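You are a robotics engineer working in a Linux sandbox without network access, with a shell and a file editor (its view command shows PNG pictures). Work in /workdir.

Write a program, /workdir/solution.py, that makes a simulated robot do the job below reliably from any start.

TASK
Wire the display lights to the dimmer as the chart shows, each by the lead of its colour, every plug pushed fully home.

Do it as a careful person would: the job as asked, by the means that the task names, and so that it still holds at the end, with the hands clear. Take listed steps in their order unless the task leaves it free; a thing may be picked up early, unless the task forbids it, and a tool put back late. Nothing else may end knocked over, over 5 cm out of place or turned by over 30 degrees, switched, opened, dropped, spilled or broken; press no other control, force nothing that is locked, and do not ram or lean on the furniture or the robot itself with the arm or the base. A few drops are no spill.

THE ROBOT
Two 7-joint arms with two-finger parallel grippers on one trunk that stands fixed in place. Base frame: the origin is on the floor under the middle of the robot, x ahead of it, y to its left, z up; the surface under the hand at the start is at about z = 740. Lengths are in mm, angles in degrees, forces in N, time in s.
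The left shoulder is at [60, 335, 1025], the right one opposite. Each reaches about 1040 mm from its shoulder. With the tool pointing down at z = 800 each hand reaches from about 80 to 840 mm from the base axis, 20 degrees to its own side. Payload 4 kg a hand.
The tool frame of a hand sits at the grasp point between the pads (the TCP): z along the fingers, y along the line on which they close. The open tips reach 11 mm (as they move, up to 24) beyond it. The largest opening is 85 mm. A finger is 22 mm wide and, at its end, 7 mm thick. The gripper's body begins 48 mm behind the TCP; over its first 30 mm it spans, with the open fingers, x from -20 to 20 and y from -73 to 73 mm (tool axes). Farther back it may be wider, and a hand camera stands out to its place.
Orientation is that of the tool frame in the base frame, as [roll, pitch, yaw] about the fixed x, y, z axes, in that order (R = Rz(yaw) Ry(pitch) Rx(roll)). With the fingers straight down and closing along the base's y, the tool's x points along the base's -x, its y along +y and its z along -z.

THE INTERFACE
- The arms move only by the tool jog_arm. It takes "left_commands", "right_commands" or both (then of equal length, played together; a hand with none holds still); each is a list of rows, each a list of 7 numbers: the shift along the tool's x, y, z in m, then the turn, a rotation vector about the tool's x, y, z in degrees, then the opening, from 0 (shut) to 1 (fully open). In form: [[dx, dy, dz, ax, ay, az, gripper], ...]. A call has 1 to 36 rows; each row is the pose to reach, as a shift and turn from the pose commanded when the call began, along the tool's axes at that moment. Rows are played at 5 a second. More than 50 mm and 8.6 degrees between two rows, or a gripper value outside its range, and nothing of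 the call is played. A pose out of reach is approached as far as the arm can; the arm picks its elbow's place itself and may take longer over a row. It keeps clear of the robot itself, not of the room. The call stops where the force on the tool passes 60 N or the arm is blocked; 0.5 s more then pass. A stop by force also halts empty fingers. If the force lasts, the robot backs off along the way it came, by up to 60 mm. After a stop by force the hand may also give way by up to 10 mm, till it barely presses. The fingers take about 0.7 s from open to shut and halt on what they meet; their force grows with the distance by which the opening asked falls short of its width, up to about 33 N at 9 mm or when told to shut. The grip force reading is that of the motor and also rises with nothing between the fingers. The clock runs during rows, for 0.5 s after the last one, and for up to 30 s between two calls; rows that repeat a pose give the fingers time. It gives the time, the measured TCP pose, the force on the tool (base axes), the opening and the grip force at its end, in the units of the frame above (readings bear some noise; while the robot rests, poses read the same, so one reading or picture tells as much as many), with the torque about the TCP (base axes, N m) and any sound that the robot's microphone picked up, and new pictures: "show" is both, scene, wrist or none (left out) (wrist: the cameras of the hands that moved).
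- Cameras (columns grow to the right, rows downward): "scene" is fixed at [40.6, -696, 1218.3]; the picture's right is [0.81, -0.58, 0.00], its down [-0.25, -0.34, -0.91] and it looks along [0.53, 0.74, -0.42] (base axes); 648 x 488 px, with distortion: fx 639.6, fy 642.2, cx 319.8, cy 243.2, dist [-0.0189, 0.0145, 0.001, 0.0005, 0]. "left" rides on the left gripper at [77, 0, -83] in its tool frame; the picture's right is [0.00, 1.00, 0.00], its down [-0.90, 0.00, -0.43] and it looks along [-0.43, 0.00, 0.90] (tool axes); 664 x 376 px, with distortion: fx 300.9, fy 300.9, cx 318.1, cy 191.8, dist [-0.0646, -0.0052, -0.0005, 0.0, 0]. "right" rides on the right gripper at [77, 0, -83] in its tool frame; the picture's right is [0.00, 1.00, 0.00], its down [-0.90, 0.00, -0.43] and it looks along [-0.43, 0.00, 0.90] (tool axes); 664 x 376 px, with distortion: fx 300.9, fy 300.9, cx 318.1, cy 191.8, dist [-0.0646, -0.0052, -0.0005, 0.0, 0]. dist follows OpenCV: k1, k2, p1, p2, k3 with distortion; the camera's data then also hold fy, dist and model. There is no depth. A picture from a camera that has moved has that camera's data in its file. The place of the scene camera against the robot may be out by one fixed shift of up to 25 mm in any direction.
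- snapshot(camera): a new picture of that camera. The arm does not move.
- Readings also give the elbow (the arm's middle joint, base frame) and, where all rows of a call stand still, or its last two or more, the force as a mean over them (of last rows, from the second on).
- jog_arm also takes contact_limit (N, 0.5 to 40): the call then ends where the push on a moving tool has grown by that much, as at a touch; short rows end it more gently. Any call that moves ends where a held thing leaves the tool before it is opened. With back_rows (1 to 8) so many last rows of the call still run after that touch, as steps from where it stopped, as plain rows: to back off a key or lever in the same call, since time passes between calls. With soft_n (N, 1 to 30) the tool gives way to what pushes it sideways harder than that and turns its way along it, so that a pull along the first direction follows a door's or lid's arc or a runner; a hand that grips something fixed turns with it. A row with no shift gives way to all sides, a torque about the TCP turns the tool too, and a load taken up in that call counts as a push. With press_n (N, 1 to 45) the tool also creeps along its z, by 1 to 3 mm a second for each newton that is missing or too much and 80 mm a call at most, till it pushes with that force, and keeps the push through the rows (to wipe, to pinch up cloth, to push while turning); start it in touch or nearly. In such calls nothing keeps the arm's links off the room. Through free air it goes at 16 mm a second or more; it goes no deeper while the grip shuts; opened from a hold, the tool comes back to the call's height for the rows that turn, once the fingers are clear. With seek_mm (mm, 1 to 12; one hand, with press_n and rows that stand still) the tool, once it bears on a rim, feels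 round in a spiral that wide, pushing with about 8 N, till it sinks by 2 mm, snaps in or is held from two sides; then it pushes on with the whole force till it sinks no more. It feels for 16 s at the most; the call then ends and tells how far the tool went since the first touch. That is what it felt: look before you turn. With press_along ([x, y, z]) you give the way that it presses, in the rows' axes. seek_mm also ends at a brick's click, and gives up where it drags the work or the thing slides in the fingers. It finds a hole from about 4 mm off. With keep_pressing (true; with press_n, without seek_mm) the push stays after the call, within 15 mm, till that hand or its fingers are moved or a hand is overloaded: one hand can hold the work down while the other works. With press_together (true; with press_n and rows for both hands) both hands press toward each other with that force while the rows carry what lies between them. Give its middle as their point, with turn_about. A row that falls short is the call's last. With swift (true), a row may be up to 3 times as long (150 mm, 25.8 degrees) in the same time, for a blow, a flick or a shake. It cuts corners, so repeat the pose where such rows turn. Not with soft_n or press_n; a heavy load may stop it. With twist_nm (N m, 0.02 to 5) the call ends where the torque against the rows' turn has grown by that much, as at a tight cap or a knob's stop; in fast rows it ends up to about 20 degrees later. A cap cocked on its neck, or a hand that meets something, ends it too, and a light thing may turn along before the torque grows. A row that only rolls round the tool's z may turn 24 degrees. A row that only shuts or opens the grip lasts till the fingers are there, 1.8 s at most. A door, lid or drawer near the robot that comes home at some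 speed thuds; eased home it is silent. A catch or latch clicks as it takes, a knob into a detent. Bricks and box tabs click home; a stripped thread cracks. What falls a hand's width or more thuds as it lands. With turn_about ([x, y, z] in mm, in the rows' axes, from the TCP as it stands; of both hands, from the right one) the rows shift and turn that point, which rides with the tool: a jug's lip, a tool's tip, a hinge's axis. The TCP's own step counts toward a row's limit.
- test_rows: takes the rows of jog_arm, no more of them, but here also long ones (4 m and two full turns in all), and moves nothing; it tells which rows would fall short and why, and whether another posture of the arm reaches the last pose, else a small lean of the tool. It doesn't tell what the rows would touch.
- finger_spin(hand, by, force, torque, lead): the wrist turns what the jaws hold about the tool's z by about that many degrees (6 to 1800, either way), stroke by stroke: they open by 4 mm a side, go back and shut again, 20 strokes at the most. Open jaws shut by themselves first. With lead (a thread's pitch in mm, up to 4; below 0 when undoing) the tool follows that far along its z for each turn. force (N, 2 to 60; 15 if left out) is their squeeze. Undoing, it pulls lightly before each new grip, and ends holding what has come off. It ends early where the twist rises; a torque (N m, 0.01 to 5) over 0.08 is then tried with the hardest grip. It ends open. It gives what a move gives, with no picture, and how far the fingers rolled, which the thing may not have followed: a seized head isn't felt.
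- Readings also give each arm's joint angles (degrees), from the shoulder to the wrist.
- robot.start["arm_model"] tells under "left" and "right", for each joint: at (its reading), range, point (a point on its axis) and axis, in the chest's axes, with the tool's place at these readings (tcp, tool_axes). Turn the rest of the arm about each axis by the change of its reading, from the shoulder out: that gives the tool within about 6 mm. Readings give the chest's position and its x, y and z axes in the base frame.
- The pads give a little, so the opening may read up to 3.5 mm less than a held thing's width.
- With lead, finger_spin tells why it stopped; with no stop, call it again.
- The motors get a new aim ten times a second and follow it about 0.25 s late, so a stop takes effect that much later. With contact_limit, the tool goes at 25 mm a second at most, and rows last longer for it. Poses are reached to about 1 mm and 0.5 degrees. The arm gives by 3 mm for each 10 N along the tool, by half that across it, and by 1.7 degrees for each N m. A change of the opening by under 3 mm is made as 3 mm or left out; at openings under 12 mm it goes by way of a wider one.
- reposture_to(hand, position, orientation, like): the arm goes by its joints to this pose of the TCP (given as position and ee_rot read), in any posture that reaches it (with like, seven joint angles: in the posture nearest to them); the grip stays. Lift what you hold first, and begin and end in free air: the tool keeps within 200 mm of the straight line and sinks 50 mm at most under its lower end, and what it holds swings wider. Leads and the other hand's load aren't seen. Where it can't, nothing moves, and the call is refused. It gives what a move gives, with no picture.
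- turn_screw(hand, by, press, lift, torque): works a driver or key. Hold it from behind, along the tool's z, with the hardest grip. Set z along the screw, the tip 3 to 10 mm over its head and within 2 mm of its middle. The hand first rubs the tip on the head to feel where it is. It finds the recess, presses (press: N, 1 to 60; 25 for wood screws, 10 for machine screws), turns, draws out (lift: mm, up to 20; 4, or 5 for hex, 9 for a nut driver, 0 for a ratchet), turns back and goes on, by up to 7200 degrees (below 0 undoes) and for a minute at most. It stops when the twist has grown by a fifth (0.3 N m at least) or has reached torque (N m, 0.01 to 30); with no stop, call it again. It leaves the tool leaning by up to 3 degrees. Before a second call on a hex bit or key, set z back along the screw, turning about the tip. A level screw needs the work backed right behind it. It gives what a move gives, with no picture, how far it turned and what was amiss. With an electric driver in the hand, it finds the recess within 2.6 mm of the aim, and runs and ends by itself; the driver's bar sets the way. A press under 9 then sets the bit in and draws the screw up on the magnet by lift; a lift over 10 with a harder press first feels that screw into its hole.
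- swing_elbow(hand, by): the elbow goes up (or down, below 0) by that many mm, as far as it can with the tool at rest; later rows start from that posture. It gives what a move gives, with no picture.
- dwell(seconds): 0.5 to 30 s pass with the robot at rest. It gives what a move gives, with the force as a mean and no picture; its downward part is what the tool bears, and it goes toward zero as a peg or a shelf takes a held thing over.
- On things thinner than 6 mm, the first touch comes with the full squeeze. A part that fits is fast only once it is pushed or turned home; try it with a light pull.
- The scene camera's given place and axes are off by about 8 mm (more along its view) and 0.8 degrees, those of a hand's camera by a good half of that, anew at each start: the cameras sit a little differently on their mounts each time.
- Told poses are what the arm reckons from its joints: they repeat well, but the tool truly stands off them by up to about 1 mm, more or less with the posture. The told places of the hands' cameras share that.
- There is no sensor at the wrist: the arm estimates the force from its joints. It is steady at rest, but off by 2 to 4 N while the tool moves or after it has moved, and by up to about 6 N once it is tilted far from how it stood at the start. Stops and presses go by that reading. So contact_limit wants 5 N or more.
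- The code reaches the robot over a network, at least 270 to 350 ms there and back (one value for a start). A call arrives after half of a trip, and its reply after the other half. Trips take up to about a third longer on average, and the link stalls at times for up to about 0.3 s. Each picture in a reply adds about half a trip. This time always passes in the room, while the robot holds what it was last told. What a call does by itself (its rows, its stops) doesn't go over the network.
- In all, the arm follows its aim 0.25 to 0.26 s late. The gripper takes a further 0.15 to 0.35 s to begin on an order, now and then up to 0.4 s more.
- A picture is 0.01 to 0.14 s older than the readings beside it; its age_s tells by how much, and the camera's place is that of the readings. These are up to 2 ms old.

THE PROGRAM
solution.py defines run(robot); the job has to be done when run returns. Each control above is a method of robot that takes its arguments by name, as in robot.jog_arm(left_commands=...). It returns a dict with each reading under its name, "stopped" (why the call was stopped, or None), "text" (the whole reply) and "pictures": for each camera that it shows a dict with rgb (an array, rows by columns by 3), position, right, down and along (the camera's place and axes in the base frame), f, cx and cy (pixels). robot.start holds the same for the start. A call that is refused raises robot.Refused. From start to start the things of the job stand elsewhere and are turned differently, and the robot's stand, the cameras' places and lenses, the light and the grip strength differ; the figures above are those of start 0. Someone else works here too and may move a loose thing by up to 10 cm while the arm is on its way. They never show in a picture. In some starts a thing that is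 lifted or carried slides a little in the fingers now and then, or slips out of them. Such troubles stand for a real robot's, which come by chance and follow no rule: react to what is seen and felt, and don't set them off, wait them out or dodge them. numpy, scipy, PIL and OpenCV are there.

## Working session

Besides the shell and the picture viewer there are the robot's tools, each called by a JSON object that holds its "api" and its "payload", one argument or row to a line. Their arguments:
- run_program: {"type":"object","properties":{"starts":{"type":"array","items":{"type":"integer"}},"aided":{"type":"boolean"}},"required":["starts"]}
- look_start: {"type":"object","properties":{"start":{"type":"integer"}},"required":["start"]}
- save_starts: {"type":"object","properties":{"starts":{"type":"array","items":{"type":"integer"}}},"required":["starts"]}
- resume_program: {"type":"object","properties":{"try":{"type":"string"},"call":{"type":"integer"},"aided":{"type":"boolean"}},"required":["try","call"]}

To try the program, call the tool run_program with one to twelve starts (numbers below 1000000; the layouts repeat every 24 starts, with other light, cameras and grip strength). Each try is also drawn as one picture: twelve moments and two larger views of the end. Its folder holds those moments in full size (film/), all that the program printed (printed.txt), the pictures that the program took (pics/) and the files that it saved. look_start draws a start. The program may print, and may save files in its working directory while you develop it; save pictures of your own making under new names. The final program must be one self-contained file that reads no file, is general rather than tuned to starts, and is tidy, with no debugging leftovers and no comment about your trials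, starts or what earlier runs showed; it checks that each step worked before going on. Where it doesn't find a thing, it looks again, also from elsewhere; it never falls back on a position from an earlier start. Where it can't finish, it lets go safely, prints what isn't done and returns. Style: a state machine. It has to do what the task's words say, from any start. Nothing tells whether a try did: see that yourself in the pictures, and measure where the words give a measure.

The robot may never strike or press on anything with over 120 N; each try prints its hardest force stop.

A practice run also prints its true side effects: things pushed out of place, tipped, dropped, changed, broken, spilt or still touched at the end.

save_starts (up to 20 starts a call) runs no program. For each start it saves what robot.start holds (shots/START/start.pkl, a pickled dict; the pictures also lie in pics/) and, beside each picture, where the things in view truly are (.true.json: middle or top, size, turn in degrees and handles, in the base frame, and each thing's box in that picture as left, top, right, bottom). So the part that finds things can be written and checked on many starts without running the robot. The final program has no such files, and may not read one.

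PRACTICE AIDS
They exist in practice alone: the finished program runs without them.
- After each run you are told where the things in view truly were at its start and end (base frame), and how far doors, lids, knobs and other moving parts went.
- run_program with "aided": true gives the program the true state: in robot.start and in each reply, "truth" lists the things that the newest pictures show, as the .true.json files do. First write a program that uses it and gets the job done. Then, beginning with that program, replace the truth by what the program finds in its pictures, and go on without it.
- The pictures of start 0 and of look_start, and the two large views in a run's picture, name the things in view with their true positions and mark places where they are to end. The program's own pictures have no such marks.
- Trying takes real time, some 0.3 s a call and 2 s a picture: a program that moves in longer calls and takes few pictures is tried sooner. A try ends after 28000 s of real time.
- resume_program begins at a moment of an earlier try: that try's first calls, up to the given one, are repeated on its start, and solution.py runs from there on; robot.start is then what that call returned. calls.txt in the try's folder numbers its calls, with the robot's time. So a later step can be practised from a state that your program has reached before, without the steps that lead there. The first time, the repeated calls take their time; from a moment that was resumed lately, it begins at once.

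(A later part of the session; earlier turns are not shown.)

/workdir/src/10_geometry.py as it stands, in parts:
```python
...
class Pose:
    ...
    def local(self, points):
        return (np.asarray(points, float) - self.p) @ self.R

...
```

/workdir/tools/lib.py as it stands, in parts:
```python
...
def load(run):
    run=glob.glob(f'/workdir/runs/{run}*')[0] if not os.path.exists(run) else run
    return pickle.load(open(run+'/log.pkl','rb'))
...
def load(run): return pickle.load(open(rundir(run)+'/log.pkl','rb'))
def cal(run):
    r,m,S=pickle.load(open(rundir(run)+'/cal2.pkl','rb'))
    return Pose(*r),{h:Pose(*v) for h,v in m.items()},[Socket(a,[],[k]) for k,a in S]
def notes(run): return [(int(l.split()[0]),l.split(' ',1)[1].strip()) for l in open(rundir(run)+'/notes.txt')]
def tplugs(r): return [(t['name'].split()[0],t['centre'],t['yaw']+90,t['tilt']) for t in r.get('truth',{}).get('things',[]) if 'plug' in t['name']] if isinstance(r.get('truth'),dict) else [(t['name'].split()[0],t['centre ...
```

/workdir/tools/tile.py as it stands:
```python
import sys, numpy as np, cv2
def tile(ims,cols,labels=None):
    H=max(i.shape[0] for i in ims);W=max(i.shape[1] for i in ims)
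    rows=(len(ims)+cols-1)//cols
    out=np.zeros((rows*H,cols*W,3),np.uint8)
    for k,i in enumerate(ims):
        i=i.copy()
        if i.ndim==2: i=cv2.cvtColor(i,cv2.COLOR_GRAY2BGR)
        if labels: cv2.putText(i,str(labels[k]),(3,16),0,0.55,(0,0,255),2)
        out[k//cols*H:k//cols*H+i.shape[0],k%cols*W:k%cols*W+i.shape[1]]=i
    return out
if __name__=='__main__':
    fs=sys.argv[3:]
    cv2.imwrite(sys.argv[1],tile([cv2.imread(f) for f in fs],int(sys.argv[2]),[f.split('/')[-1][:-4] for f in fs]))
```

```bash
cd /workdir && sed -n 300,560p src/70_job.py
```

```text
        arms.stay(hand, press_n=PUSHES[-1], press_along=(self.row.R[:, 0] @ arms.pose(hand).R).tolist(), seek_mm=5.0)
        self.note("sought", "gap", round(self.gap(), 1), "off", self.row.R.T.dot(arms.pose(hand).p - self.tool_at(0).p).round(1), sorted(arms.heard), arms.reply["stopped"], arms.reply[hand + "_force"])
        self.move.socket.filled = self.has_snapped()
        return self.release if self.move.socket.filled else self.withdraw

    def withdraw(self):
        arms, hand = self.arms, self.move.hand
        self.tries[hand, self.move.socket] += 1
        arms.go(hand, arms.pose(hand).shifted(-self.row.R[:, 0] * 30), stride=5.0)
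        if self.is_holding():
            arms.tow(hand, self.before_socket(), force=SNAG)
        return self.lay_down

    def lay_down(self):
        """Lays the plug on a clear part of the table, from where it will be taken anew."""
        arms, move = self.arms, self.move
        hand = move.hand
        if arms.width(hand) < EMPTY:
            self.note("lost", arms.width(hand), arms.reply["stopped"])
            return self.release
        self.note("lay", arms.width(hand), arms.reply["stopped"])
        place = self.resting_place()
        self.note("place", place.p.round(), round(place.yaw))
        self.failed_grasps.append(move.grasp)
        self.used_places.append(place)
        tool = move.tool_for(place)
        self.on_edge[move.grasp.piece.colour] = [place] if move.grasp.piece.on_edge else []
        if not arms.tow(hand, tool.at_height(min(arms.pose(hand).p[2], tool.p[2] + CARRY_HEIGHT)), force=SNAG):
            tool = arms.pose(hand).at_height(tool.p[2])
        arms.feel(hand, tool.shifted(UP * 0.5), TOUCH, stride=5.0)
        return self.release

    def release(self):
        arms, move = self.arms, self.move
        lost_at_socket = not self.is_holding() and self.gap() < 50.0
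        if move.socket.filled:
            arms.set_opening(move.hand, move.grasp.opening)
            self.retreat(move.hand)
        else:
            self.let_go()
        return self.inspect if lost_at_socket else self.survey

    # ----- the end -----

    def inspect(self):
        """Looks at all sockets from above, for plugs that stand out, are missing, or are there unknown to it."""
        self.doubtful = {}
        self.arms.heard.discard("pop")
        for hand, sockets in zip(HANDS, (self.sockets[:4], self.sockets[:3:-1])):
            self.park(OTHER[hand])
            self.arms.openings[hand] = FULL_OPENING
            for socket in sockets:
                view = self.look(hand, self.row.apply([-115.0, socket.along, 270.0]), self.row.yaw, 5.0)
                colour, width, seat = self.colour_of(socket), PLUG_WIDTH[socket.kind], self.seat(socket)
                out = standing_out(view, colour, width, seat)
                self.note("inspect", colour, socket.filled, out and round(out, 1))
                if (out is None or out > (0.0 if self.tries[socket] < 2 else 2.5)) if socket.filled else out is not None:
                    pose = seat.nudged([-np.clip(out or 0.0, 0.0, 9.0), 0, 0, 0, 0, 0])
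                    self.doubtful[socket] = Piece(colour, width, pose, 1.0, Sight(view, self.row, self.depth, []))
            self.retreat(hand)
        if any(self.tries[socket] < 2 for socket in self.doubtful):
            return self.reseat
        return self.finish if all(socket.filled for socket in self.sockets) else self.survey

    def reseat(self):
        """Takes hold of a doubtful plug in its socket, to push it once more or to feel that it isn't there."""
        socket = min(self.doubtful, key=self.tries.__getitem__)
        self.tries[socket] += 1
        grasps = [Grasp(hand, self.doubtful[socket], GRIP_SHIFT, lean) for lean in (0.0, 10.0, 20.0) for hand in HANDS]
        grasp = max(grasps, key=lambda grasp: (grasp.is_in_reach, -grasp.lean, SIDE[grasp.hand] * grasp.point[1]))
        self.move = Move(grasp, socket, Purpose.PRESS)
        return self.descend if self.hover() else self.give_up_grasp

    def finish(self):
        for hand in HANDS:
            self.park(hand)
        if not self.wiring:
            print("Not done: no lead is plugged in, as the sockets and the chart could not be made out.")
        for colour, sockets in self.wiring.items():
            for socket, name in zip(sockets, ("the dimmer", "its light")):
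                if not socket.filled:
                    print(f"Not done: the {colour} lead is not plugged into {name}.")
                elif socket in self.doubtful:
                    print(f"Not sure: the {colour} lead was pushed into {name}, but does not look fully home.")

    # ----- sockets -----

    @property
    def middle(self):
        return np.mean([socket.along for socket in self.sockets])

    def colour_of(self, socket):
        return next(colour for colour, sockets in self.wiring.items() if socket in sockets)

    def seat(self, socket):
        """The pose of a plug that is home in this socket."""
        return self.row @ level_pose([-SEATED, socket.along, SOCKET_HEIGHT], 0.0)

    def seated(self, sockets):
        return [self.seat(socket) for socket in sockets if socket.filled]

    # ----- the hands -----

    def look(self, hand, position, yaw, lean):
        self.arms.go(hand, within_reach(hand, camera_over(position, yaw, lean)), look=True)
        return self.arms.views[hand]

    def sight(self, hand):
        return Sight(self.arms.views[hand], self.row, self.depth, self.seated(self.sockets))

    def raised(self, hand, pose):
        return within_reach(hand, pose.at_height(max(pose.p[2], TRAVEL_HEIGHT)))

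    def retreat(self, hand):
        """Draws a hand back along its fingers and up to the height at which it travels."""
        here = self.arms.pose(hand)
        if here.p[2] < TRAVEL_HEIGHT - 5:
            drawn = here.nudged([0, 0, -30, 0, 0, 0])
            self.arms.go(hand, drawn, self.raised(hand, Pose(drawn.p, tool_axes(tool_yaw(here)))))

    def let_go(self):
        """Spreads the fingers as they rise from among the leads, so that nothing wedges between them or clings to them."""
        arms, hand, seated = self.arms, self.move.hand, self.seated(self.sockets)
        for rise in (25.0, 45.0, 55.0):
            here = arms.pose(hand)
            if here.p[2] > TABLE + 140.0:
                break
            opening = next((wide for wide in (70.0, 45.0) if gripper_is_clear(here, wide, self.row, seated)), self.move.grasp.opening)
            if opening > arms.openings[hand]:
                arms.set_opening(hand, opening)
            if not arms.go(hand, within_reach(hand, here.nudged([0, 0, -rise, 0, 0, 0])), limit=TOUCH):
                self.note("tangled", arms.reply[hand + "_force"])
                arms.go(hand, self.off_the_row(arms.pose(hand).shifted(self.row.R[:, 0] * 30)), limit=TOUCH)
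        self.retreat(hand)

    def park(self, hand):
        parking = Pose(np.array([330.0, SIDE[hand] * 440.0, 1030.0]), tool_axes(0.0))
        if not self.arms.is_at(hand, parking):
            self.retreat(hand)
            self.arms.go(hand, parking)

    def hover(self):
        """Brings the hand over the planned grasp and takes a picture; tells whether it got there."""
        arms, hand = self.arms, self.move.hand
        goal = self.move.grasp.tool.shifted(UP * HOVER)
        way = [goal]
        if not arms.is_at(hand, goal, 40.0, 25.0):
            self.park(OTHER[hand])
            way = [self.raised(hand, arms.pose(hand)), self.raised(hand, goal), goal]
        arms.openings[hand] = self.move.grasp.opening
        return arms.go(hand, *way, look=True) and arms.is_at(hand, goal, 8.0, 5.0)

    def take_anew(self, grasp):
        """The state that looks again at a plug over which the hand still stands."""
        self.move, self.tries["approach"] = replace(self.move, grasp=grasp), 0
        self.tries["anew"] += 1
        return self.approach if self.tries["anew"] < 4 else self.give_up_grasp

    def aloft(self, hand, tool, anchor):
        """This pose of the tool, raised until the lead that it holds hangs between it and the lead's other plug."""
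        rise = np.sqrt(max(SPAN ** 2 - np.sum((tool.p - anchor.p)[:2] ** 2), CARRY_HEIGHT ** 2))
        return within_reach(hand, tool.at_height(anchor.p[2] + rise))

    def off_the_row(self, tool):
        """This pose of the tool, drawn back from the row as far as is safe for turning."""
        return tool.shifted(-self.row.R[:, 0] * max(self.row.local(tool.p)[0] + TURNING_ROOM, 0.0))

    # ----- the held plug -----

    def is_holding(self):
        return max(self.move.width - 2.0, EMPTY) < self.arms.width(self.move.hand) < self.move.width + 2.0

    def tool_at(self, gap):
        """The tool's pose that has the held plug in line with its socket, this far from home."""
        return self.move.tool_for(self.seat(self.move.socket).shifted(-self.row.R[:, 0] * gap))

    def before_socket(self):
        return self.off_the_row(self.tool_at(0.0).shifted(UP * (CARRY_HEIGHT - SOCKET_HEIGHT)))

    def gap(self):
        return float((self.tool_at(0.0).p - self.arms.pose(self.move.hand).p) @ self.row.R[:, 0])

    def has_snapped(self):
        return "snap" in self.arms.heard and self.gap() < 12.0

    def resting_place(self):
        """The best place that the hand can lay its plug at, if possible one that leads straight to the socket."""
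        move, here = self.move, self.arms.pose(self.move.hand)
        now, seated = here @ move.held, self.seated(self.sockets)
        anchors = self.seated(self.wiring[move.grasp.piece.colour])
        fallback = None
        for place in resting_places(now, move.grasp.piece.arc, self.row, self.sockets, self.sights, anchors, self.used_places):
            tool = move.tool_for(place)
            if (70.0 - self.depth < self.row.local(tool.p)[0] < 10 - TURNING_ROOM and in_reach(move.hand, tool)
                    and abs(facing(move.hand, tool) - facing(move.hand, here)) < 140
                    and gripper_is_clear(tool, move.grasp.opening, self.row, seated)):
                if is_handy(place, self.seat(move.socket)):
                    return place
                fallback = fallback or place
        return fallback or level_pose([*now.p[:2], TABLE + PLUG_HEIGHT / 2], now.yaw)

    # ----- finding and choosing -----

    def loose_plugs(self, sights, colour):
        width = PLUG_WIDTH[self.wiring[colour][0].kind]
        return [replace(plug, on_edge=any(np.linalg.norm(plug.pose.p - pose.p) < 25 for pose in self.on_edge.get(colour, [])))
                for plug in distinct(plug for sight in sights for plug in sight.plugs(colour, width))]

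    def find_leads(self, sights):
        """Finds the loose plugs, the pieces of cord by which they can be fetched, and which lead lies under which."""
        self.sights, self.pieces, strands = sights, [], []
        for colour, sockets in self.wiring.items():
            home = self.seated(sockets)
            if len(home) < 2:
                own = [[plug, *follow_cord(sights, plug, LEAD_LENGTH - 120.0 if home else LEAD_LENGTH / 2)]
                       for plug in self.loose_plugs(sights, colour)[:2 - len(home)]]
                self.pieces += [piece for strand in own for piece in strand[:1] + strand[1::2] if piece.arc < 180.0]
                self.pieces += [piece for seat in home for piece in far_end(sights, colour, seat)]
                strands += own
        self.buried = underpasses(sights, strands)

    def best_move(self, pieces, planned=None):
        """The cheapest move with any of these pieces that the gripper has room for."""
        moves = [Move(grasp, socket, grasp.purpose(self.seat(socket)))
                 for piece in pieces for grasp in grasps_of(piece) if grasp.is_in_reach
                 for socket in ([planned.socket] if planned else self.wiring[piece.colour]) if not socket.filled]
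        moves.sort(key=lambda move: self.cost(move) + (self.detour(move, planned) if planned else self.delay(move)))
        seated = self.seated(self.sockets)
        return next((move for move in moves
                     if all(gripper_is_clear(tool, move.grasp.opening, self.row, seated) for tool in move.grasp.ends)), None)

    def cost(self, move):
        effort = {Purpose.LAY: 1.5, Purpose.COMB: 0.4}.get(move.purpose, 0.5 * min(self.tries[move.hand, move.socket], 2))
        return effort + move.grasp.awkwardness + sum(map(move.grasp.likeness, self.failed_grasps))

    def detour(self, move, planned):
        """The cost of changing a plan when the hand is already over the piece; it grows with each look."""
        swing = abs(wrap(tool_yaw(move.grasp.tool) - tool_yaw(planned.grasp.tool)))
        change = 0.5 * (move.hand != planned.hand) + 0.5 * (swing > 90)
        return change * self.tries["approach"] ** 2 + np.linalg.norm(move.grasp.point - planned.grasp.point) / 120

    def delay(self, move):
        """The order of work. All leads go to the dimmer first, so that none can be dragged off the table.

        Then leads that lie on top go before those under them, and plugs near the row before those farther off.
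        """
        piece, sockets = move.grasp.piece, self.wiring[move.grasp.piece.colour]
        plugs = [other for other in self.pieces if other.is_plug and other.colour == piece.colour]
        distance = max((-self.row.local(plug.pose.p)[0] for plug in ([piece] if piece.is_plug else plugs)), default=200.0)
        buried = 1.5 * min(self.buried[piece.colour], 1) + 0.5 * min(self.buried[piece.colour], 3)
        begun = self.move is not None and self.move.socket is move.socket
        curls = piece.is_plug and len(plugs) == 2 and would_curl(piece, plugs, move.socket, sockets)
        return ((7.0 + buried if move.socket is sockets[1] else 0.4 * buried) + distance / 100 - 1.0 * begun
                + 1.0 * curls - 16.0 * (piece.hangs and not plugs))


def run(robot):
    Job(robot).run()
```

```bash
cd /workdir && cat src/40_plugs.py
```

```text
# ---------------------------------------------------------------------------
# Plugs and cords. A plug's frame sits in the middle of its body, with x
# toward its tip and z up.
# ---------------------------------------------------------------------------

PLUG_WIDTH = {"round": 12.0, "flat": 16.0}
PLUG_HEIGHT = 12.0
PLUG_FRONT, PLUG_TIP, PLUG_REAR = 13.5, 23.0, -13.0
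CORD_WIDTH = 4.5
CORD_START = 36.0                   # from a plug's middle to the nearest place where the fingers can take its cord
LEAD_LENGTH = 540.0                 # between the middles of its plugs


def plug_parts(width):
    """A plug's body and the stiff part of its cord, as corner points."""
    return [box((PLUG_REAR, PLUG_FRONT), (-width / 2, width / 2), (-6, 6)), box((-25, PLUG_REAR), (-4, 4), (-4, 4))]


def weighted(*groups):
    """Probes: points and their weights, from groups of points that share a weight among them."""
    return (np.concatenate([points for _, points in groups]),
            np.concatenate([np.full(len(points), weight / len(points)) for weight, points in groups]))


def plug_probes(width, heights):
    """Probes on and around a plug, at which its colour sums to about one on a true plug."""
    edge, rear, front = width / 2 - 0.8, PLUG_REAR + 0.8, PLUG_FRONT - 0.8
    return weighted((0.4, lattice(np.linspace(rear, front - 3, 7), (-edge, edge), heights)),
                    (0.1, lattice((rear,), (-edge, edge), heights)),
                    (0.15, lattice((front,), np.linspace(-edge, edge, 4), heights[-1:])),
                    (0.15, lattice((-9, -3, 3, 9), (0,), heights[-1:])),
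                    (0.2, lattice((-16, -19, -22, -26, -30), (0,), (-1,))),
                    (-0.4, lattice((-10, 0, 10), (-edge - 8, edge + 8), (0,))),
                    (-0.1, lattice((27, 30, 33), (0,), (-1,))),
                    (-0.1, lattice((-22,), (-8, 8), (0,))))


def cord_probes(rear, front):
    """The same for a straight piece of cord."""
    along = np.linspace(rear, front, 7)
    return weighted((1.1, lattice(along, (-1.3, 0, 1.3), (0,))), (-0.3, lattice(along, (-5.5, 5.5), (0,))))


def placed(points, places):
    """Points of a frame, set down at each of these places (x, y, z, yaw)."""
    cos, sin = np.cos(np.radians(places[:, 3:])), np.sin(np.radians(places[:, 3:]))
    x, y, z = points.T
    return places[:, None, :3] + np.stack([cos * x - sin * y, sin * x + cos * y, z + 0 * cos], -1)


def places_around(pose, steps):
    """Places (x, y, z, yaw) at these steps (ahead, left, up, turn) from a level pose."""
    return np.c_[pose.apply(steps[:, :3]), pose.yaw + steps[:, 3]]


def pose_at(place):
    return level_pose(place[:3], place[3])


def rate(view, image, probes, places):
    """The weighted sum of an image over the probes, set down at each of these places."""
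    points, weights = probes
    return np.concatenate([view.sample(image, placed(points, some)) @ weights
                           for some in np.array_split(places, len(places) // 8000 + 1)])


def fit(view, evidence, width, place):
    """The level plug near this place that fits the picture best, and how well."""
    probes, steps = plug_probes(width, (-5.2, 0, 5.2)), np.arange(-2, 3)
    moves = lattice(steps, steps, (0,), steps * 3.5)
    for size in (2.0, 1.0, 0.5, 0.25):
        places = place + size * moves
        scores = rate(view, evidence, probes, places)
        place = places[np.argmax(scores)]
    return pose_at(place), float(scores.max())


class Sight:
    """What one view shows of the leads on the table in front of the row."""

    def __init__(self, view, row, depth, seated):
        self.view, self.edge = view, row.nudged([-depth, 0, 0, 0, 0, 0])
        boxes = [row.apply(box((-1, 90), (along, along + 40), (0, 62))) for along in np.arange(-700.0, 700.0, 40.0)]
        ahead = row.local(view.table_points)[..., 0]
        shown = view.unhidden(3) * (ahead < 0) * (ahead > -depth) * ~view.covered_by(boxes)
        self.shares = {colour: share * shown for colour, share in view.colours.items()}
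        self.clutter = np.max([*self.shares.values()], 0)
        self.loose = ~view.covered_by([pose.apply(part) for pose in seated for part in plug_parts(16)], 3)

    def plugs(self, colour, width):
        """The loose plugs of this colour, best first. Where another lead covers one, that counts half."""
        view = self.view
        reach = 1.2 * (view.pose.p[2] - TABLE)
        steps = np.arange(-reach, reach, 2.5)
        spots = grid(level_pose([*view.pose.p[:2], TABLE + PLUG_HEIGHT / 2], 0.0), steps, steps, 0.0)
        own = cv2.GaussianBlur(view.sample(self.shares[colour] * self.loose, spots), (0, 0), 1.8)
        own *= np.hypot(steps[:, None], steps) < reach
        seeds = spots[own > 0.33][np.argsort(-own[own > 0.33])[:1500]]
        if not len(seeds):
            return []
        places = np.c_[np.repeat(seeds, 18, 0), np.tile(np.arange(0.0, 360.0, 20.0), len(seeds))]
        evidence = np.maximum(self.shares[colour], 0.5 * self.clutter) * self.loose
        scores = rate(view, evidence, plug_probes(width, (0,)), places)
        found = []
        while len(found) < 12 and scores.max() > 0.45:
            best = places[np.argmax(scores)]
            scores[np.linalg.norm(places[:, :2] - best[:2], axis=1) < 11] = 0
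            found += [Piece(colour, width, *fit(view, evidence, width, best + [0, 0, 0, about]), self)
                      for about in (0, 180)]
        return distinct(plug for plug in found if plug.score > 0.6)

    def cord_near(self, piece):
        """The pieces of cord that this view shows at and near one that another view showed."""
        found = []
        for along in (0.0, -10.0, 10.0, -20.0, 20.0):
            steps = lattice((along,), np.arange(-22.0, 22.1, 0.5), (0,), np.arange(-40.0, 41.0, 4.0))
            places = places_around(piece.pose, steps)
            scores = rate(self.view, self.shares[piece.colour], cord_probes(-11, 11), places)
            best = np.argmax(scores - np.abs(steps[:, 1]) / 80)
            if scores[best] > 0.6 and piece.arc - along >= CORD_START:
                found.append(replace(piece, pose=pose_at(places[best]), sight=self, arc=piece.arc - along))
        return found


@dataclass(eq=False)
class Piece:
    """A plug, or a piece of cord with its x toward the plug that is to be fetched by it."""
    colour: str
    width: float
    pose: Pose
    score: float
    sight: Sight
    arc: float = 0.0                # along the cord to that plug
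    hangs: bool = False             # the cord runs on over the table's edge
    on_edge: bool = False           # a flat plug that stands on its narrow side

    XS, YS = np.arange(-60.0, 61.0), np.arange(-28.0, 29.0)

    @property
    def is_plug(self):
        return self.arc == 0

    @property
    def height(self):
        return PLUG_HEIGHT if self.is_plug else CORD_WIDTH

    @cached_property
    def strays(self):
        """Two maps over XS and YS: of all that lies on, under or beside this piece, and of its bulky parts."""
        view, shares = self.sight.view, dict(self.sight.shares)
        own = [box((-70, -25 if self.is_plug else 70), (-5, 5), (-5 if self.is_plug else 0, 0))]
        if self.is_plug:
            own += plug_parts(self.width)
            tip = box((PLUG_FRONT, PLUG_TIP + 1), (-self.width / 2, self.width / 2), (-6, 3))
            shares["black"] = shares["black"] * ~view.covered_by([self.pose.apply(tip)], 1)
        shares[self.colour] = shares[self.colour] * ~view.covered_by(map(self.pose.apply, own), 2)
        taken = view.sample(np.max([*shares.values()], 0), grid(self.pose, self.XS, self.YS, 0.0)) > 0.55
        return [cv2.morphologyEx(taken.astype(np.uint8), cv2.MORPH_OPEN, shape) for shape in (disc(1), disc(4))]

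    def stray_area(self, middle, half_length, half_width, bulky=False):
        return int(self.strays[bulky][np.abs(self.XS - middle) <= half_length][:, np.abs(self.YS) <= half_width].sum())


def distinct(plugs):
    """The best of these plugs, without those that overlap a better one."""
    kept = []
    for plug in sorted(plugs, key=lambda plug: -plug.score):
        offsets = [np.abs(other.pose.local(plug.pose.p)) for other in kept]
        if not any(offset[0] < 24 and offset[1] < 10 for offset in offsets):
            kept.append(plug)
    return kept


def follow_cord(sights, plug, length):
    """The visible pieces of the cord that leaves a plug; it is followed under other leads too."""
    steps, probes = lattice((0,), np.arange(-3.0, 3.1, 0.75), (0,), np.arange(-48.0, 49.0, 6.0)), cord_probes(0, 15)
    pose, pieces, hidden = plug.pose.nudged([-24, 0, 0, 0, 0, 180]), [], 0
    for arc in np.arange(30.0, length, 6.0):
        sag = min(arc / 120, 1.0) * (plug.pose.p[2] - TABLE - CORD_WIDTH / 2)
        places = places_around(pose.at_height(plug.pose.p[2] - sag), steps)
        own = np.array([rate(sight.view, sight.shares[plug.colour], probes, places) for sight in sights])
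        any_lead = np.max([rate(sight.view, sight.clutter, probes, places) for sight in sights], 0)
        best = np.argmax(own.max(0) + 0.3 * any_lead - np.abs(steps[:, 1]) / 25 - np.abs(steps[:, 3]) / 160)
        pose = pose_at(places[best]).nudged([6, 0, 0, 0, 0, 0])
        score = float(own[:, best].max())
        hidden = 0 if score > 0.35 else hidden + 1
        if hidden > 5:
            break
        if score > 0.55 and arc >= CORD_START:
            lying = pose.nudged([0, 0, 0, 0, 0, 180]).at_height(TABLE + CORD_WIDTH / 2)
            pieces.append(replace(plug, width=CORD_WIDTH, pose=lying, sight=sights[np.argmax(own[:, best])], arc=float(arc)))
    return pieces


def far_end(sights, colour, seat):
    """The pieces of cord by which the other end of a lead that is home at one end can be fetched."""
    pieces = follow_cord(sights, Piece(colour, CORD_WIDTH, seat, 0.5, sights[0]), LEAD_LENGTH - CORD_START)
    hangs = any(piece.sight.edge.local(piece.pose.p)[0] < 50 for piece in pieces[-1:])
    return [replace(piece, pose=piece.pose.nudged([0, 0, 0, 0, 0, 180]), arc=LEAD_LENGTH - piece.arc, hangs=hangs)
            for piece in pieces[::-2] if piece.arc > 200]


def course(pieces):
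    """Points a millimetre apart along these pieces of one lead."""
    arcs = [piece.arc for piece in pieces]
    return np.transpose([np.interp(np.arange(arcs[0], arcs[-1] + 1), arcs, coordinates)
                         for coordinates in np.transpose([piece.pose.p for piece in pieces])])


def breach(view, line, k):
    """How much the colour of a cord is broken near one point of its course."""
    way = line[min(k + 8, len(line) - 1)] - line[max(k - 8, 0)]
    frame = level_pose(line[k], np.degrees(np.arctan2(way[1], way[0])))
    strip = view.sample(view.balanced, grid(frame, np.arange(-12.0, 13.0), np.arange(-3.0, 3.1, 0.5), 0.0))
    usual = np.median(view.sample(view.balanced, line[None, max(k - 30, 0):k + 31])[0], 0)
    return np.linalg.norm(strip - usual, axis=2).min(1).max()


def underpasses(sights, strands):
    """For each colour, at how many crossings its strands lie under one of another colour."""
    counts = Counter()
    for (colour, line), (other, across) in itertools.combinations([(each[0].colour, course(each)) for each in strands], 2):
        apart = np.linalg.norm(line[:, None, :2] - across[:, :2], axis=2)
        for i, j in np.argwhere((apart < 1.0) & (apart == ndimage.minimum_filter(apart, 31)) & (colour != other)):
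            view = min((sight.view for sight in sights), key=lambda view: np.linalg.norm(view.pose.p - line[i]))
            counts[colour if breach(view, line, i) > breach(view, across, j) else other] += 1
    return counts


def standing_out(view, colour, width, seat):
    """How far a plug of this colour stands out of its socket, judged by its rear edge; None if it isn't there."""
    offsets = np.arange(-18.0, 18.1, 0.25)
    across = np.linspace(-1, 1, 13) * (width / 2 - 0.7)
    strip = view.sample(view.colours[colour], grid(seat, PLUG_REAR + offsets, across, -PLUG_HEIGHT / 2))
    profile = np.minimum(strip[:, across < -3.3].mean(1), strip[:, across > 3.3].mean(1))
    rise = ndimage.gaussian_filter1d(profile, 4.0, order=1)
    edge = offsets[0] + 0.25 * peak(rise * (offsets < 6))
    return -float(edge) if profile[(offsets > edge + 2) & (offsets < edge + 14)].mean() > 0.45 else None
```

```bash
cd /workdir && cat tools/lib.py | head -70; cat tools/t_plan.py; ls runs | tail -15; grep -h "inspect " runs/01[367]_*/notes.txt | grep -v STATE | awk '{print $4, ($5=="None"?"None":($5>0?">0":"ok"))}' | sort | uniq -c
```

```text
import glob, pickle, json, sys, os
sys.path.insert(0,'/workdir/tools')
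from tile import tile
exec(''.join(open(f).read() for f in sorted(glob.glob('/workdir/src/*.py'))))
np.set_printoptions(suppress=True,precision=2,linewidth=200)
def ident(): return {h:level_pose(np.zeros(3),0) for h in HANDS}
def load(run):
    run=glob.glob(f'/workdir/runs/{run}*')[0] if not os.path.exists(run) else run
    return pickle.load(open(run+'/log.pkl','rb'))
def pic(r,c):
    p=dict(r['pictures'][c])
    if 'rgb' not in p: p['rgb']=cv2.imdecode(p['png'],1)
    return p
def toolpose(r,h): return Pose(np.array(r[h+'_position'],float),Rotation.from_euler('xyz',r[h+'_ee_rot'],degrees=True).as_matrix())
def view(r,h,mounts=None): return View(pic(r,h),h,toolpose(r,h),r[h+'_gripper_width'],mounts or ident())
def shot(s): return pickle.load(open(f'/workdir/shots/{s}/start.pkl','rb'))
def bgr(v): return v.rgb[...,::-1].copy()
def rundir(run): return glob.glob(f'/workdir/runs/{run}')[0] if glob.glob(f'/workdir/runs/{run}') else glob.glob(f'/workdir/runs/{run}*')[0]
def load(run): return pickle.load(open(rundir(run)+'/log.pkl','rb'))
def cal(run):
    r,m,S=pickle.load(open(rundir(run)+'/cal2.pkl','rb'))
    return Pose(*r),{h:Pose(*v) for h,v in m.items()},[Socket(a,[],[k]) for k,a in S]
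def notes(run): return [(int(l.split()[0]),l.split(' ',1)[1].strip()) for l in open(rundir(run)+'/notes.txt')]
def tplugs(r): return [(t['name'].split()[0],t['centre'],t['yaw']+90,t['tilt']) for t in r.get('truth',{}).get('things',[]) if 'plug' in t['name']] if isinstance(r.get('truth'),dict) else [(t['name'].split()[0],t['centre'],t['yaw']+90,t['tilt']) for t in r.get('truth') or [] if 'plug' in t['name']]
# plans on logged surveys and walks the states with a stub robot: t_plan.py RUN:idx,idx (survey numbers)
from lib import *
from t_cord import seats, draw, COL
import time
C=['blue','black','red','blue','yellow','black','red','yellow']
class Refused(Exception): pass
class Stub:
    Refused=Refused
    def __init__(s,r): s.start=dict(r); s.r=dict(r); s.r['pictures']={}; s.rows=0; s.grip=12
    def jog_arm(s,**kw):
        for h in HANDS:
            rows=kw.get(h+'_commands')
            if rows:
                s.rows+=len(rows); q=rows[-1]; p=toolpose(s.r,h).nudged(np.r_[np.array(q[:3])*1000,q[3:6]])
                s.r[h+'_position']=p.p.tolist(); s.r[h+'_ee_rot']=Rotation.from_matrix(p.R).as_euler('xyz',degrees=True).tolist(); s.r[h+'_gripper_width']=max(q[6]*85,s.grip)
        s.r['stopped']=None; s.r['heard']='snap'; return dict(s.r)
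def job(run,k):
    L=load(run); row,m,S=cal(run)
    j=Job(Stub(L[k])); j.row=row; j.sockets=S; j.arms.mounts.update(m)
    j.wiring={c:tuple(sorted([s for s,cc in zip(S,C) if cc==c],key=lambda s:abs(s.along-j.middle))) for c in set(C)}
    st=seats(L[k],row,S)
    for s in S: s.filled=any(np.linalg.norm(p.p-j.seat(s).p)<3 for _,p in st)
    j.depth=287; j.find_leads([Sight(view(L[k],h,m),row,j.depth,j.seated(S)) for h in HANDS]); return j
if __name__=='__main__':
  ims=[]
  for arg in sys.argv[1:]:
    run,ks=arg.split(':'); sv=[k for k,t in notes(run) if t.startswith('plugs')]
    for k in [sv[i] for i in eval(ks+',')]:
        t=time.time(); j=job(run,k); t1=time.time()
        mv=j.best_move(j.pieces); g=mv.grasp; t2=time.time()
        j.move=mv; j.arms.robot.grip=g.piece.width; j.hover(); st=j.descend; seq=[]
        while st.__name__ not in('survey','approach','inspect'): seq.append(st.__name__); st=st()
        print(run,k,'%.1f %.1f'%(t1-t,t2-t1),dict(j.buried),g.hand,g.piece.colour,g.piece.pose.p[:2].round(),round(g.piece.pose.yaw),'arc',g.piece.arc,'sh',g.shift,g.stroke,'lean',g.lean,g.about,'pin',g.pinched,g.trodden,mv.purpose.name,round(mv.socket.along-j.middle),'cost %.2f'%j.cost(mv),seq[1:4])
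        v=g.piece.sight.view; im=bgr(v)
        for tool,col in zip(g.ends[::-1],((255,255,255),(0,255,0))):
          for part in finger_parts(g.opening)[::4]:
            q=v.project(tool.apply(part[1::2])); cv2.polylines(im,[cv2.convexHull(np.round(q).astype(np.int32))],True,col,1)
        ims.append(im[:300,80:580])
  cv2.imwrite('view/a.png',tile(ims,3))
016_start23
016_start3
016_start9
017_start0
017_start1
017_start10
017_start13
017_start15
017_start16
017_start18
017_start19
017_start2
017_start21
017_start3
017_start9
     55 False None
     22 True >0
      6 True None
    437 True ok
```

```bash
cd /workdir && cat > tools/t_j7.py <<'EOF'
import pickle,glob,numpy as np,re
rows=[]
for d in sorted(glob.glob('runs/017_*')):
    log=pickle.load(open(d+'/log.pkl','rb'))
    for l in open(d+'/notes.txt'):
        if ' pushed ' in l:
            r=log[int(l.split()[0])]
            h='left' if 'left_commands' in r['_call'][1] else 'right'
            p=r[h+'_position']; s=1 if h=='left' else -1
            rows.append((s*p[1],p[0],h,r[h+'_joint angles'],r[h+'_ee_rot']))
rows.sort()
for y,x,h,j,e in rows[::4]: print(h[0],round(x),round(y),np.round(j).astype(int),round(e[1]))
print(log[0]['arm_model']['left']['range'])
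EOF
python tools/t_j7.py
```

```text
r 536 -230 [  46   76  -37   26 -136  -80  -62] 8
l 682 -121 [  33   72  -32   38 -132  -65  -58] 19
l 686 -80 [  29   75  -37   28 -137  -76  -46] 9
r 532 -60 [  25   56  -37   81 -125  -52  -82] 15
l 591 -40 [  19   68  -46   54 -136  -74  -56] 0
l 542 -20 [  16   62  -45   69 -138  -66  -62] -1
l 641 -9 [  18   72  -44   41 -138  -80  -46] -2
l 541 30 [   8   61  -49   77 -133  -64  -63] -1
l 641 60 [   9   67  -44   55 -138  -72  -46] -1
r 692 60 [  12   73  -45   37 -137  -81  -38] -1
l 641 80 [   7   65  -41   59 -140  -70  -44] 0
l 592 80 [   6   60  -42   71 -140  -64  -50] -1
r 681 110 [   4   59  -38   73 -129  -51  -54] 14
r 641 120 [   0   68  -53   61 -130  -74  -46] -2
r 638 130 [  -1   66  -50   63 -134  -72  -45] -2
r 642 160 [  -5   66  -53   66 -130  -71  -45] -1
l 643 179 [  -7   66  -53   66 -130  -72  -44] -2
r 686 181 [  -6   70  -57   55 -126  -77  -39] 0
l 691 220 [  -6   67  -44   55 -138  -72  -31] -1
r 682 230 [  -9   56  -37   81 -131  -45  -45] 14
r 538 270 [ -13   43  -33  108 -134  -34  -49] 9
r 643 280 [ -17   63  -50   71 -132  -68  -34] -2
l 541 320 [ -35   65  -69   97 -115  -68  -52] 0
l 543 320 [ -35   72  -78   93 -110  -79  -53] -3
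l 591 370 [ -26   54  -40   85 -142  -56  -24] -1
r 642 420 [ -34   67  -59   71 -123  -72  -26] -1
r 591 421 [ -30   54  -38   84 -143  -56  -18] -1
[[-175.0, 175.0], [-126.0, 126.0], [-175.0, 175.0], [2.0, 145.0], [-175.0, 175.0], [-117.0, 117.0], [-175.0, 175.0]]
```

```bash
cd /workdir && grep -n "inspect .* True None" runs/01[367]_*/notes.txt; grep -n -A22 "inspect yellow True None" runs/017_start21/notes.txt | cut -c1-170 | head -60; cat tools/t_comb.py | head -40
```

```text
runs/013_start1/notes.txt:349:282 inspect black True None
runs/013_start2/notes.txt:223:197 inspect blue True None
runs/013_start3/notes.txt:181:163 inspect yellow True None
runs/016_start18/notes.txt:184:187 inspect red True None
runs/017_start19/notes.txt:268:239 inspect black True None
runs/017_start21/notes.txt:263:246 inspect yellow True None
263:246 inspect yellow True None
264-247 STATE reseat
265-249 STATE descend
266-251 grip arc 0.0 shift -4.0 lean 0.0 pin 0 trod 0 for PRESS short -1.2
267-251 STATE grip
268-252 gripped 16.0
269-252 STATE push
270-253 pushed 28.0 gap 0.1 off [-0.1 -0.2  0.3] [] stopped in row 11 (left hand): [-3.7, -2.7, -0.1]
271-254 pushed 40.0 gap -2.4 off [ 2.4 -0.7 -0.4] [] stopped in row 22 (left hand): [-4.6, -0.1, 2.5]
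272-254 STATE release
273-256 STATE survey
274-257 buried {}
275-257 plugs yel 665,-44,71 0.83
276-257 STATE choose
277-257 STATE approach
278-257 move left yellow [618. -85.] -19 arc 72.0 shift 0.0 lean 0.0 about 0.0 pin 19 trod 54 for LAY -320
279-259 seen 5 [([614.7, -95.0, 742.2], -30.6, 0.83)]
280-259 STATE descend
281-261 grip arc 52.0 shift 0.0 lean 15.0 pin 0 trod 28 for LAY short 1.8
282-261 STATE grip
283-262 gripped 2.0
284-262 STATE lift
285-263 STATE lay_down
from lib import *
ims=[]
for run in sorted(glob.glob('runs/'+sys.argv[1]+'_*')):
    run=run[5:]; N=notes(run); L=None
    for i,(k,t) in enumerate(N):
        if t=='STATE comb':
            L=L or load(run); row,m,S=cal(run)
            mv=[x for kk,x in N[:i] if x.startswith('move')][-1].split(); h=mv[1]; g=[x for kk,x in N[:i] if x.startswith('grip ')][-1].split()
            a=max(j for j in range(k) if h in L[j]['pictures']); b=min(j for j in range(k+1,len(L)) if h in L[j]['pictures'])
            T=toolpose(L[k],h); fr=level_pose([*T.p[:2],748],tool_yaw(T)); sh=float(g[4]); fr=fr.nudged([-sh*0.8,0,0,0,0,0])
            pts=grid(fr,np.arange(75,-75,-0.8),np.arange(50,-50,-0.8),0.0)
            im=np.hstack([view(L[j],h,m).sample(bgr(view(L[j],h,m)),pts) for j in (a,b)])
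            cv2.putText(im,'%s:%d %s s%d'%(run[9:],k,mv[2][:3],sh),(2,12),0,0.45,(0,255,0),1,cv2.LINE_AA); ims.append(im)
cv2.imwrite('view/a.png',tile(ims,6))
```

```bash
cd /workdir && cat > tools/t_none.py <<'EOF'
from lib import *
for run,k,c in (('013_start1',282,'black'),('013_start2',197,'blue'),('013_start3',163,'yellow'),('016_start18',187,'red'),('017_start19',239,'black'),('017_start21',246,'yellow'),('017_start21',257,'yellow')):
    L=load(run); row,m,S=cal(run)
    print(run,k,c,[(np.round(row.local(p),1).tolist(),round(y),t) for n,p,y,t in tplugs(L[k]) if n==c])
EOF
python tools/t_none.py; grep -n "pop" runs/017_start21/notes.txt | head -3; python - <<'EOF'
import pickle
L=pickle.load(open('/workdir/runs/017_start21/log.pkl','rb'))
print([(i,r.get('heard')) for i,r in enumerate(L) if r.get('heard') and 'pop' in str(r.get('heard'))])
EOF
sed -n 240,262p runs/017_start21/notes.txt | cut -c1-150
```

```text
013_start1 282 black [([-264.0, -215.2, 6.0], 244, 90), ([-13.3, 180.0, 30.0], 0, 90)]
013_start2 197 blue [([-201.2, 227.1, 6.0], 69, 90), ([-14.3, 69.0, 30.0], 2, 91)]
013_start3 163 yellow [([-13.2, -220.0, 31.0], 0, 88), ([-152.7, 264.9, 8.0], 92, 90)]
016_start18 187 red [([-139.1, -186.0, 6.0], -7, 90), ([-13.1, 59.0, 30.0], 3, 90)]
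017_start19 239 black [([-12.9, 80.0, 30.0], 0, 90), ([-114.9, 93.9, 8.0], 30, 90)]
017_start21 246 yellow [([-24.3, -129.0, 11.0], -26, 86), ([-44.3, -43.1, 10.0], 68, 90)]
017_start21 257 yellow [([-24.3, -129.0, 11.0], -26, 86), ([-44.3, -43.1, 10.0], 68, 90)]
[(227, 'pop')]
218 move right yellow [640. -84.] 25 arc 48.0 shift 0.0 lean 0.0 about 0.0 pin 0 trod 57 for LAY -320
220 seen 2 [([640.5, -108.1, 742.2], -15.0, 0.84)]
220 STATE approach
220 move right yellow [ 640. -108.] -15 arc 58.0 shift 0.0 lean 0.0 about 0.0 pin 0 trod 15 for LAY -320
221 seen 5 [([639.4, -112.0, 742.2], -23.0, 0.84)]
221 STATE descend
223 grip arc 48.0 shift 0.0 lean 0.0 pin 0 trod 0 for LAY short -0.3
223 STATE grip
224 gripped 2.0
224 STATE lift
226 STATE lay_down
226 lay 2.0 None
226 place [ 589. -141.  746.] 2
229 STATE release
235 STATE survey
235 STATE inspect
237 inspect blue True 0.1
238 inspect black True -0.5
239 inspect red True -0.0
240 inspect blue True 0.1
243 inspect yellow False None
244 inspect red True -0.7
245 inspect black True -0.4
```

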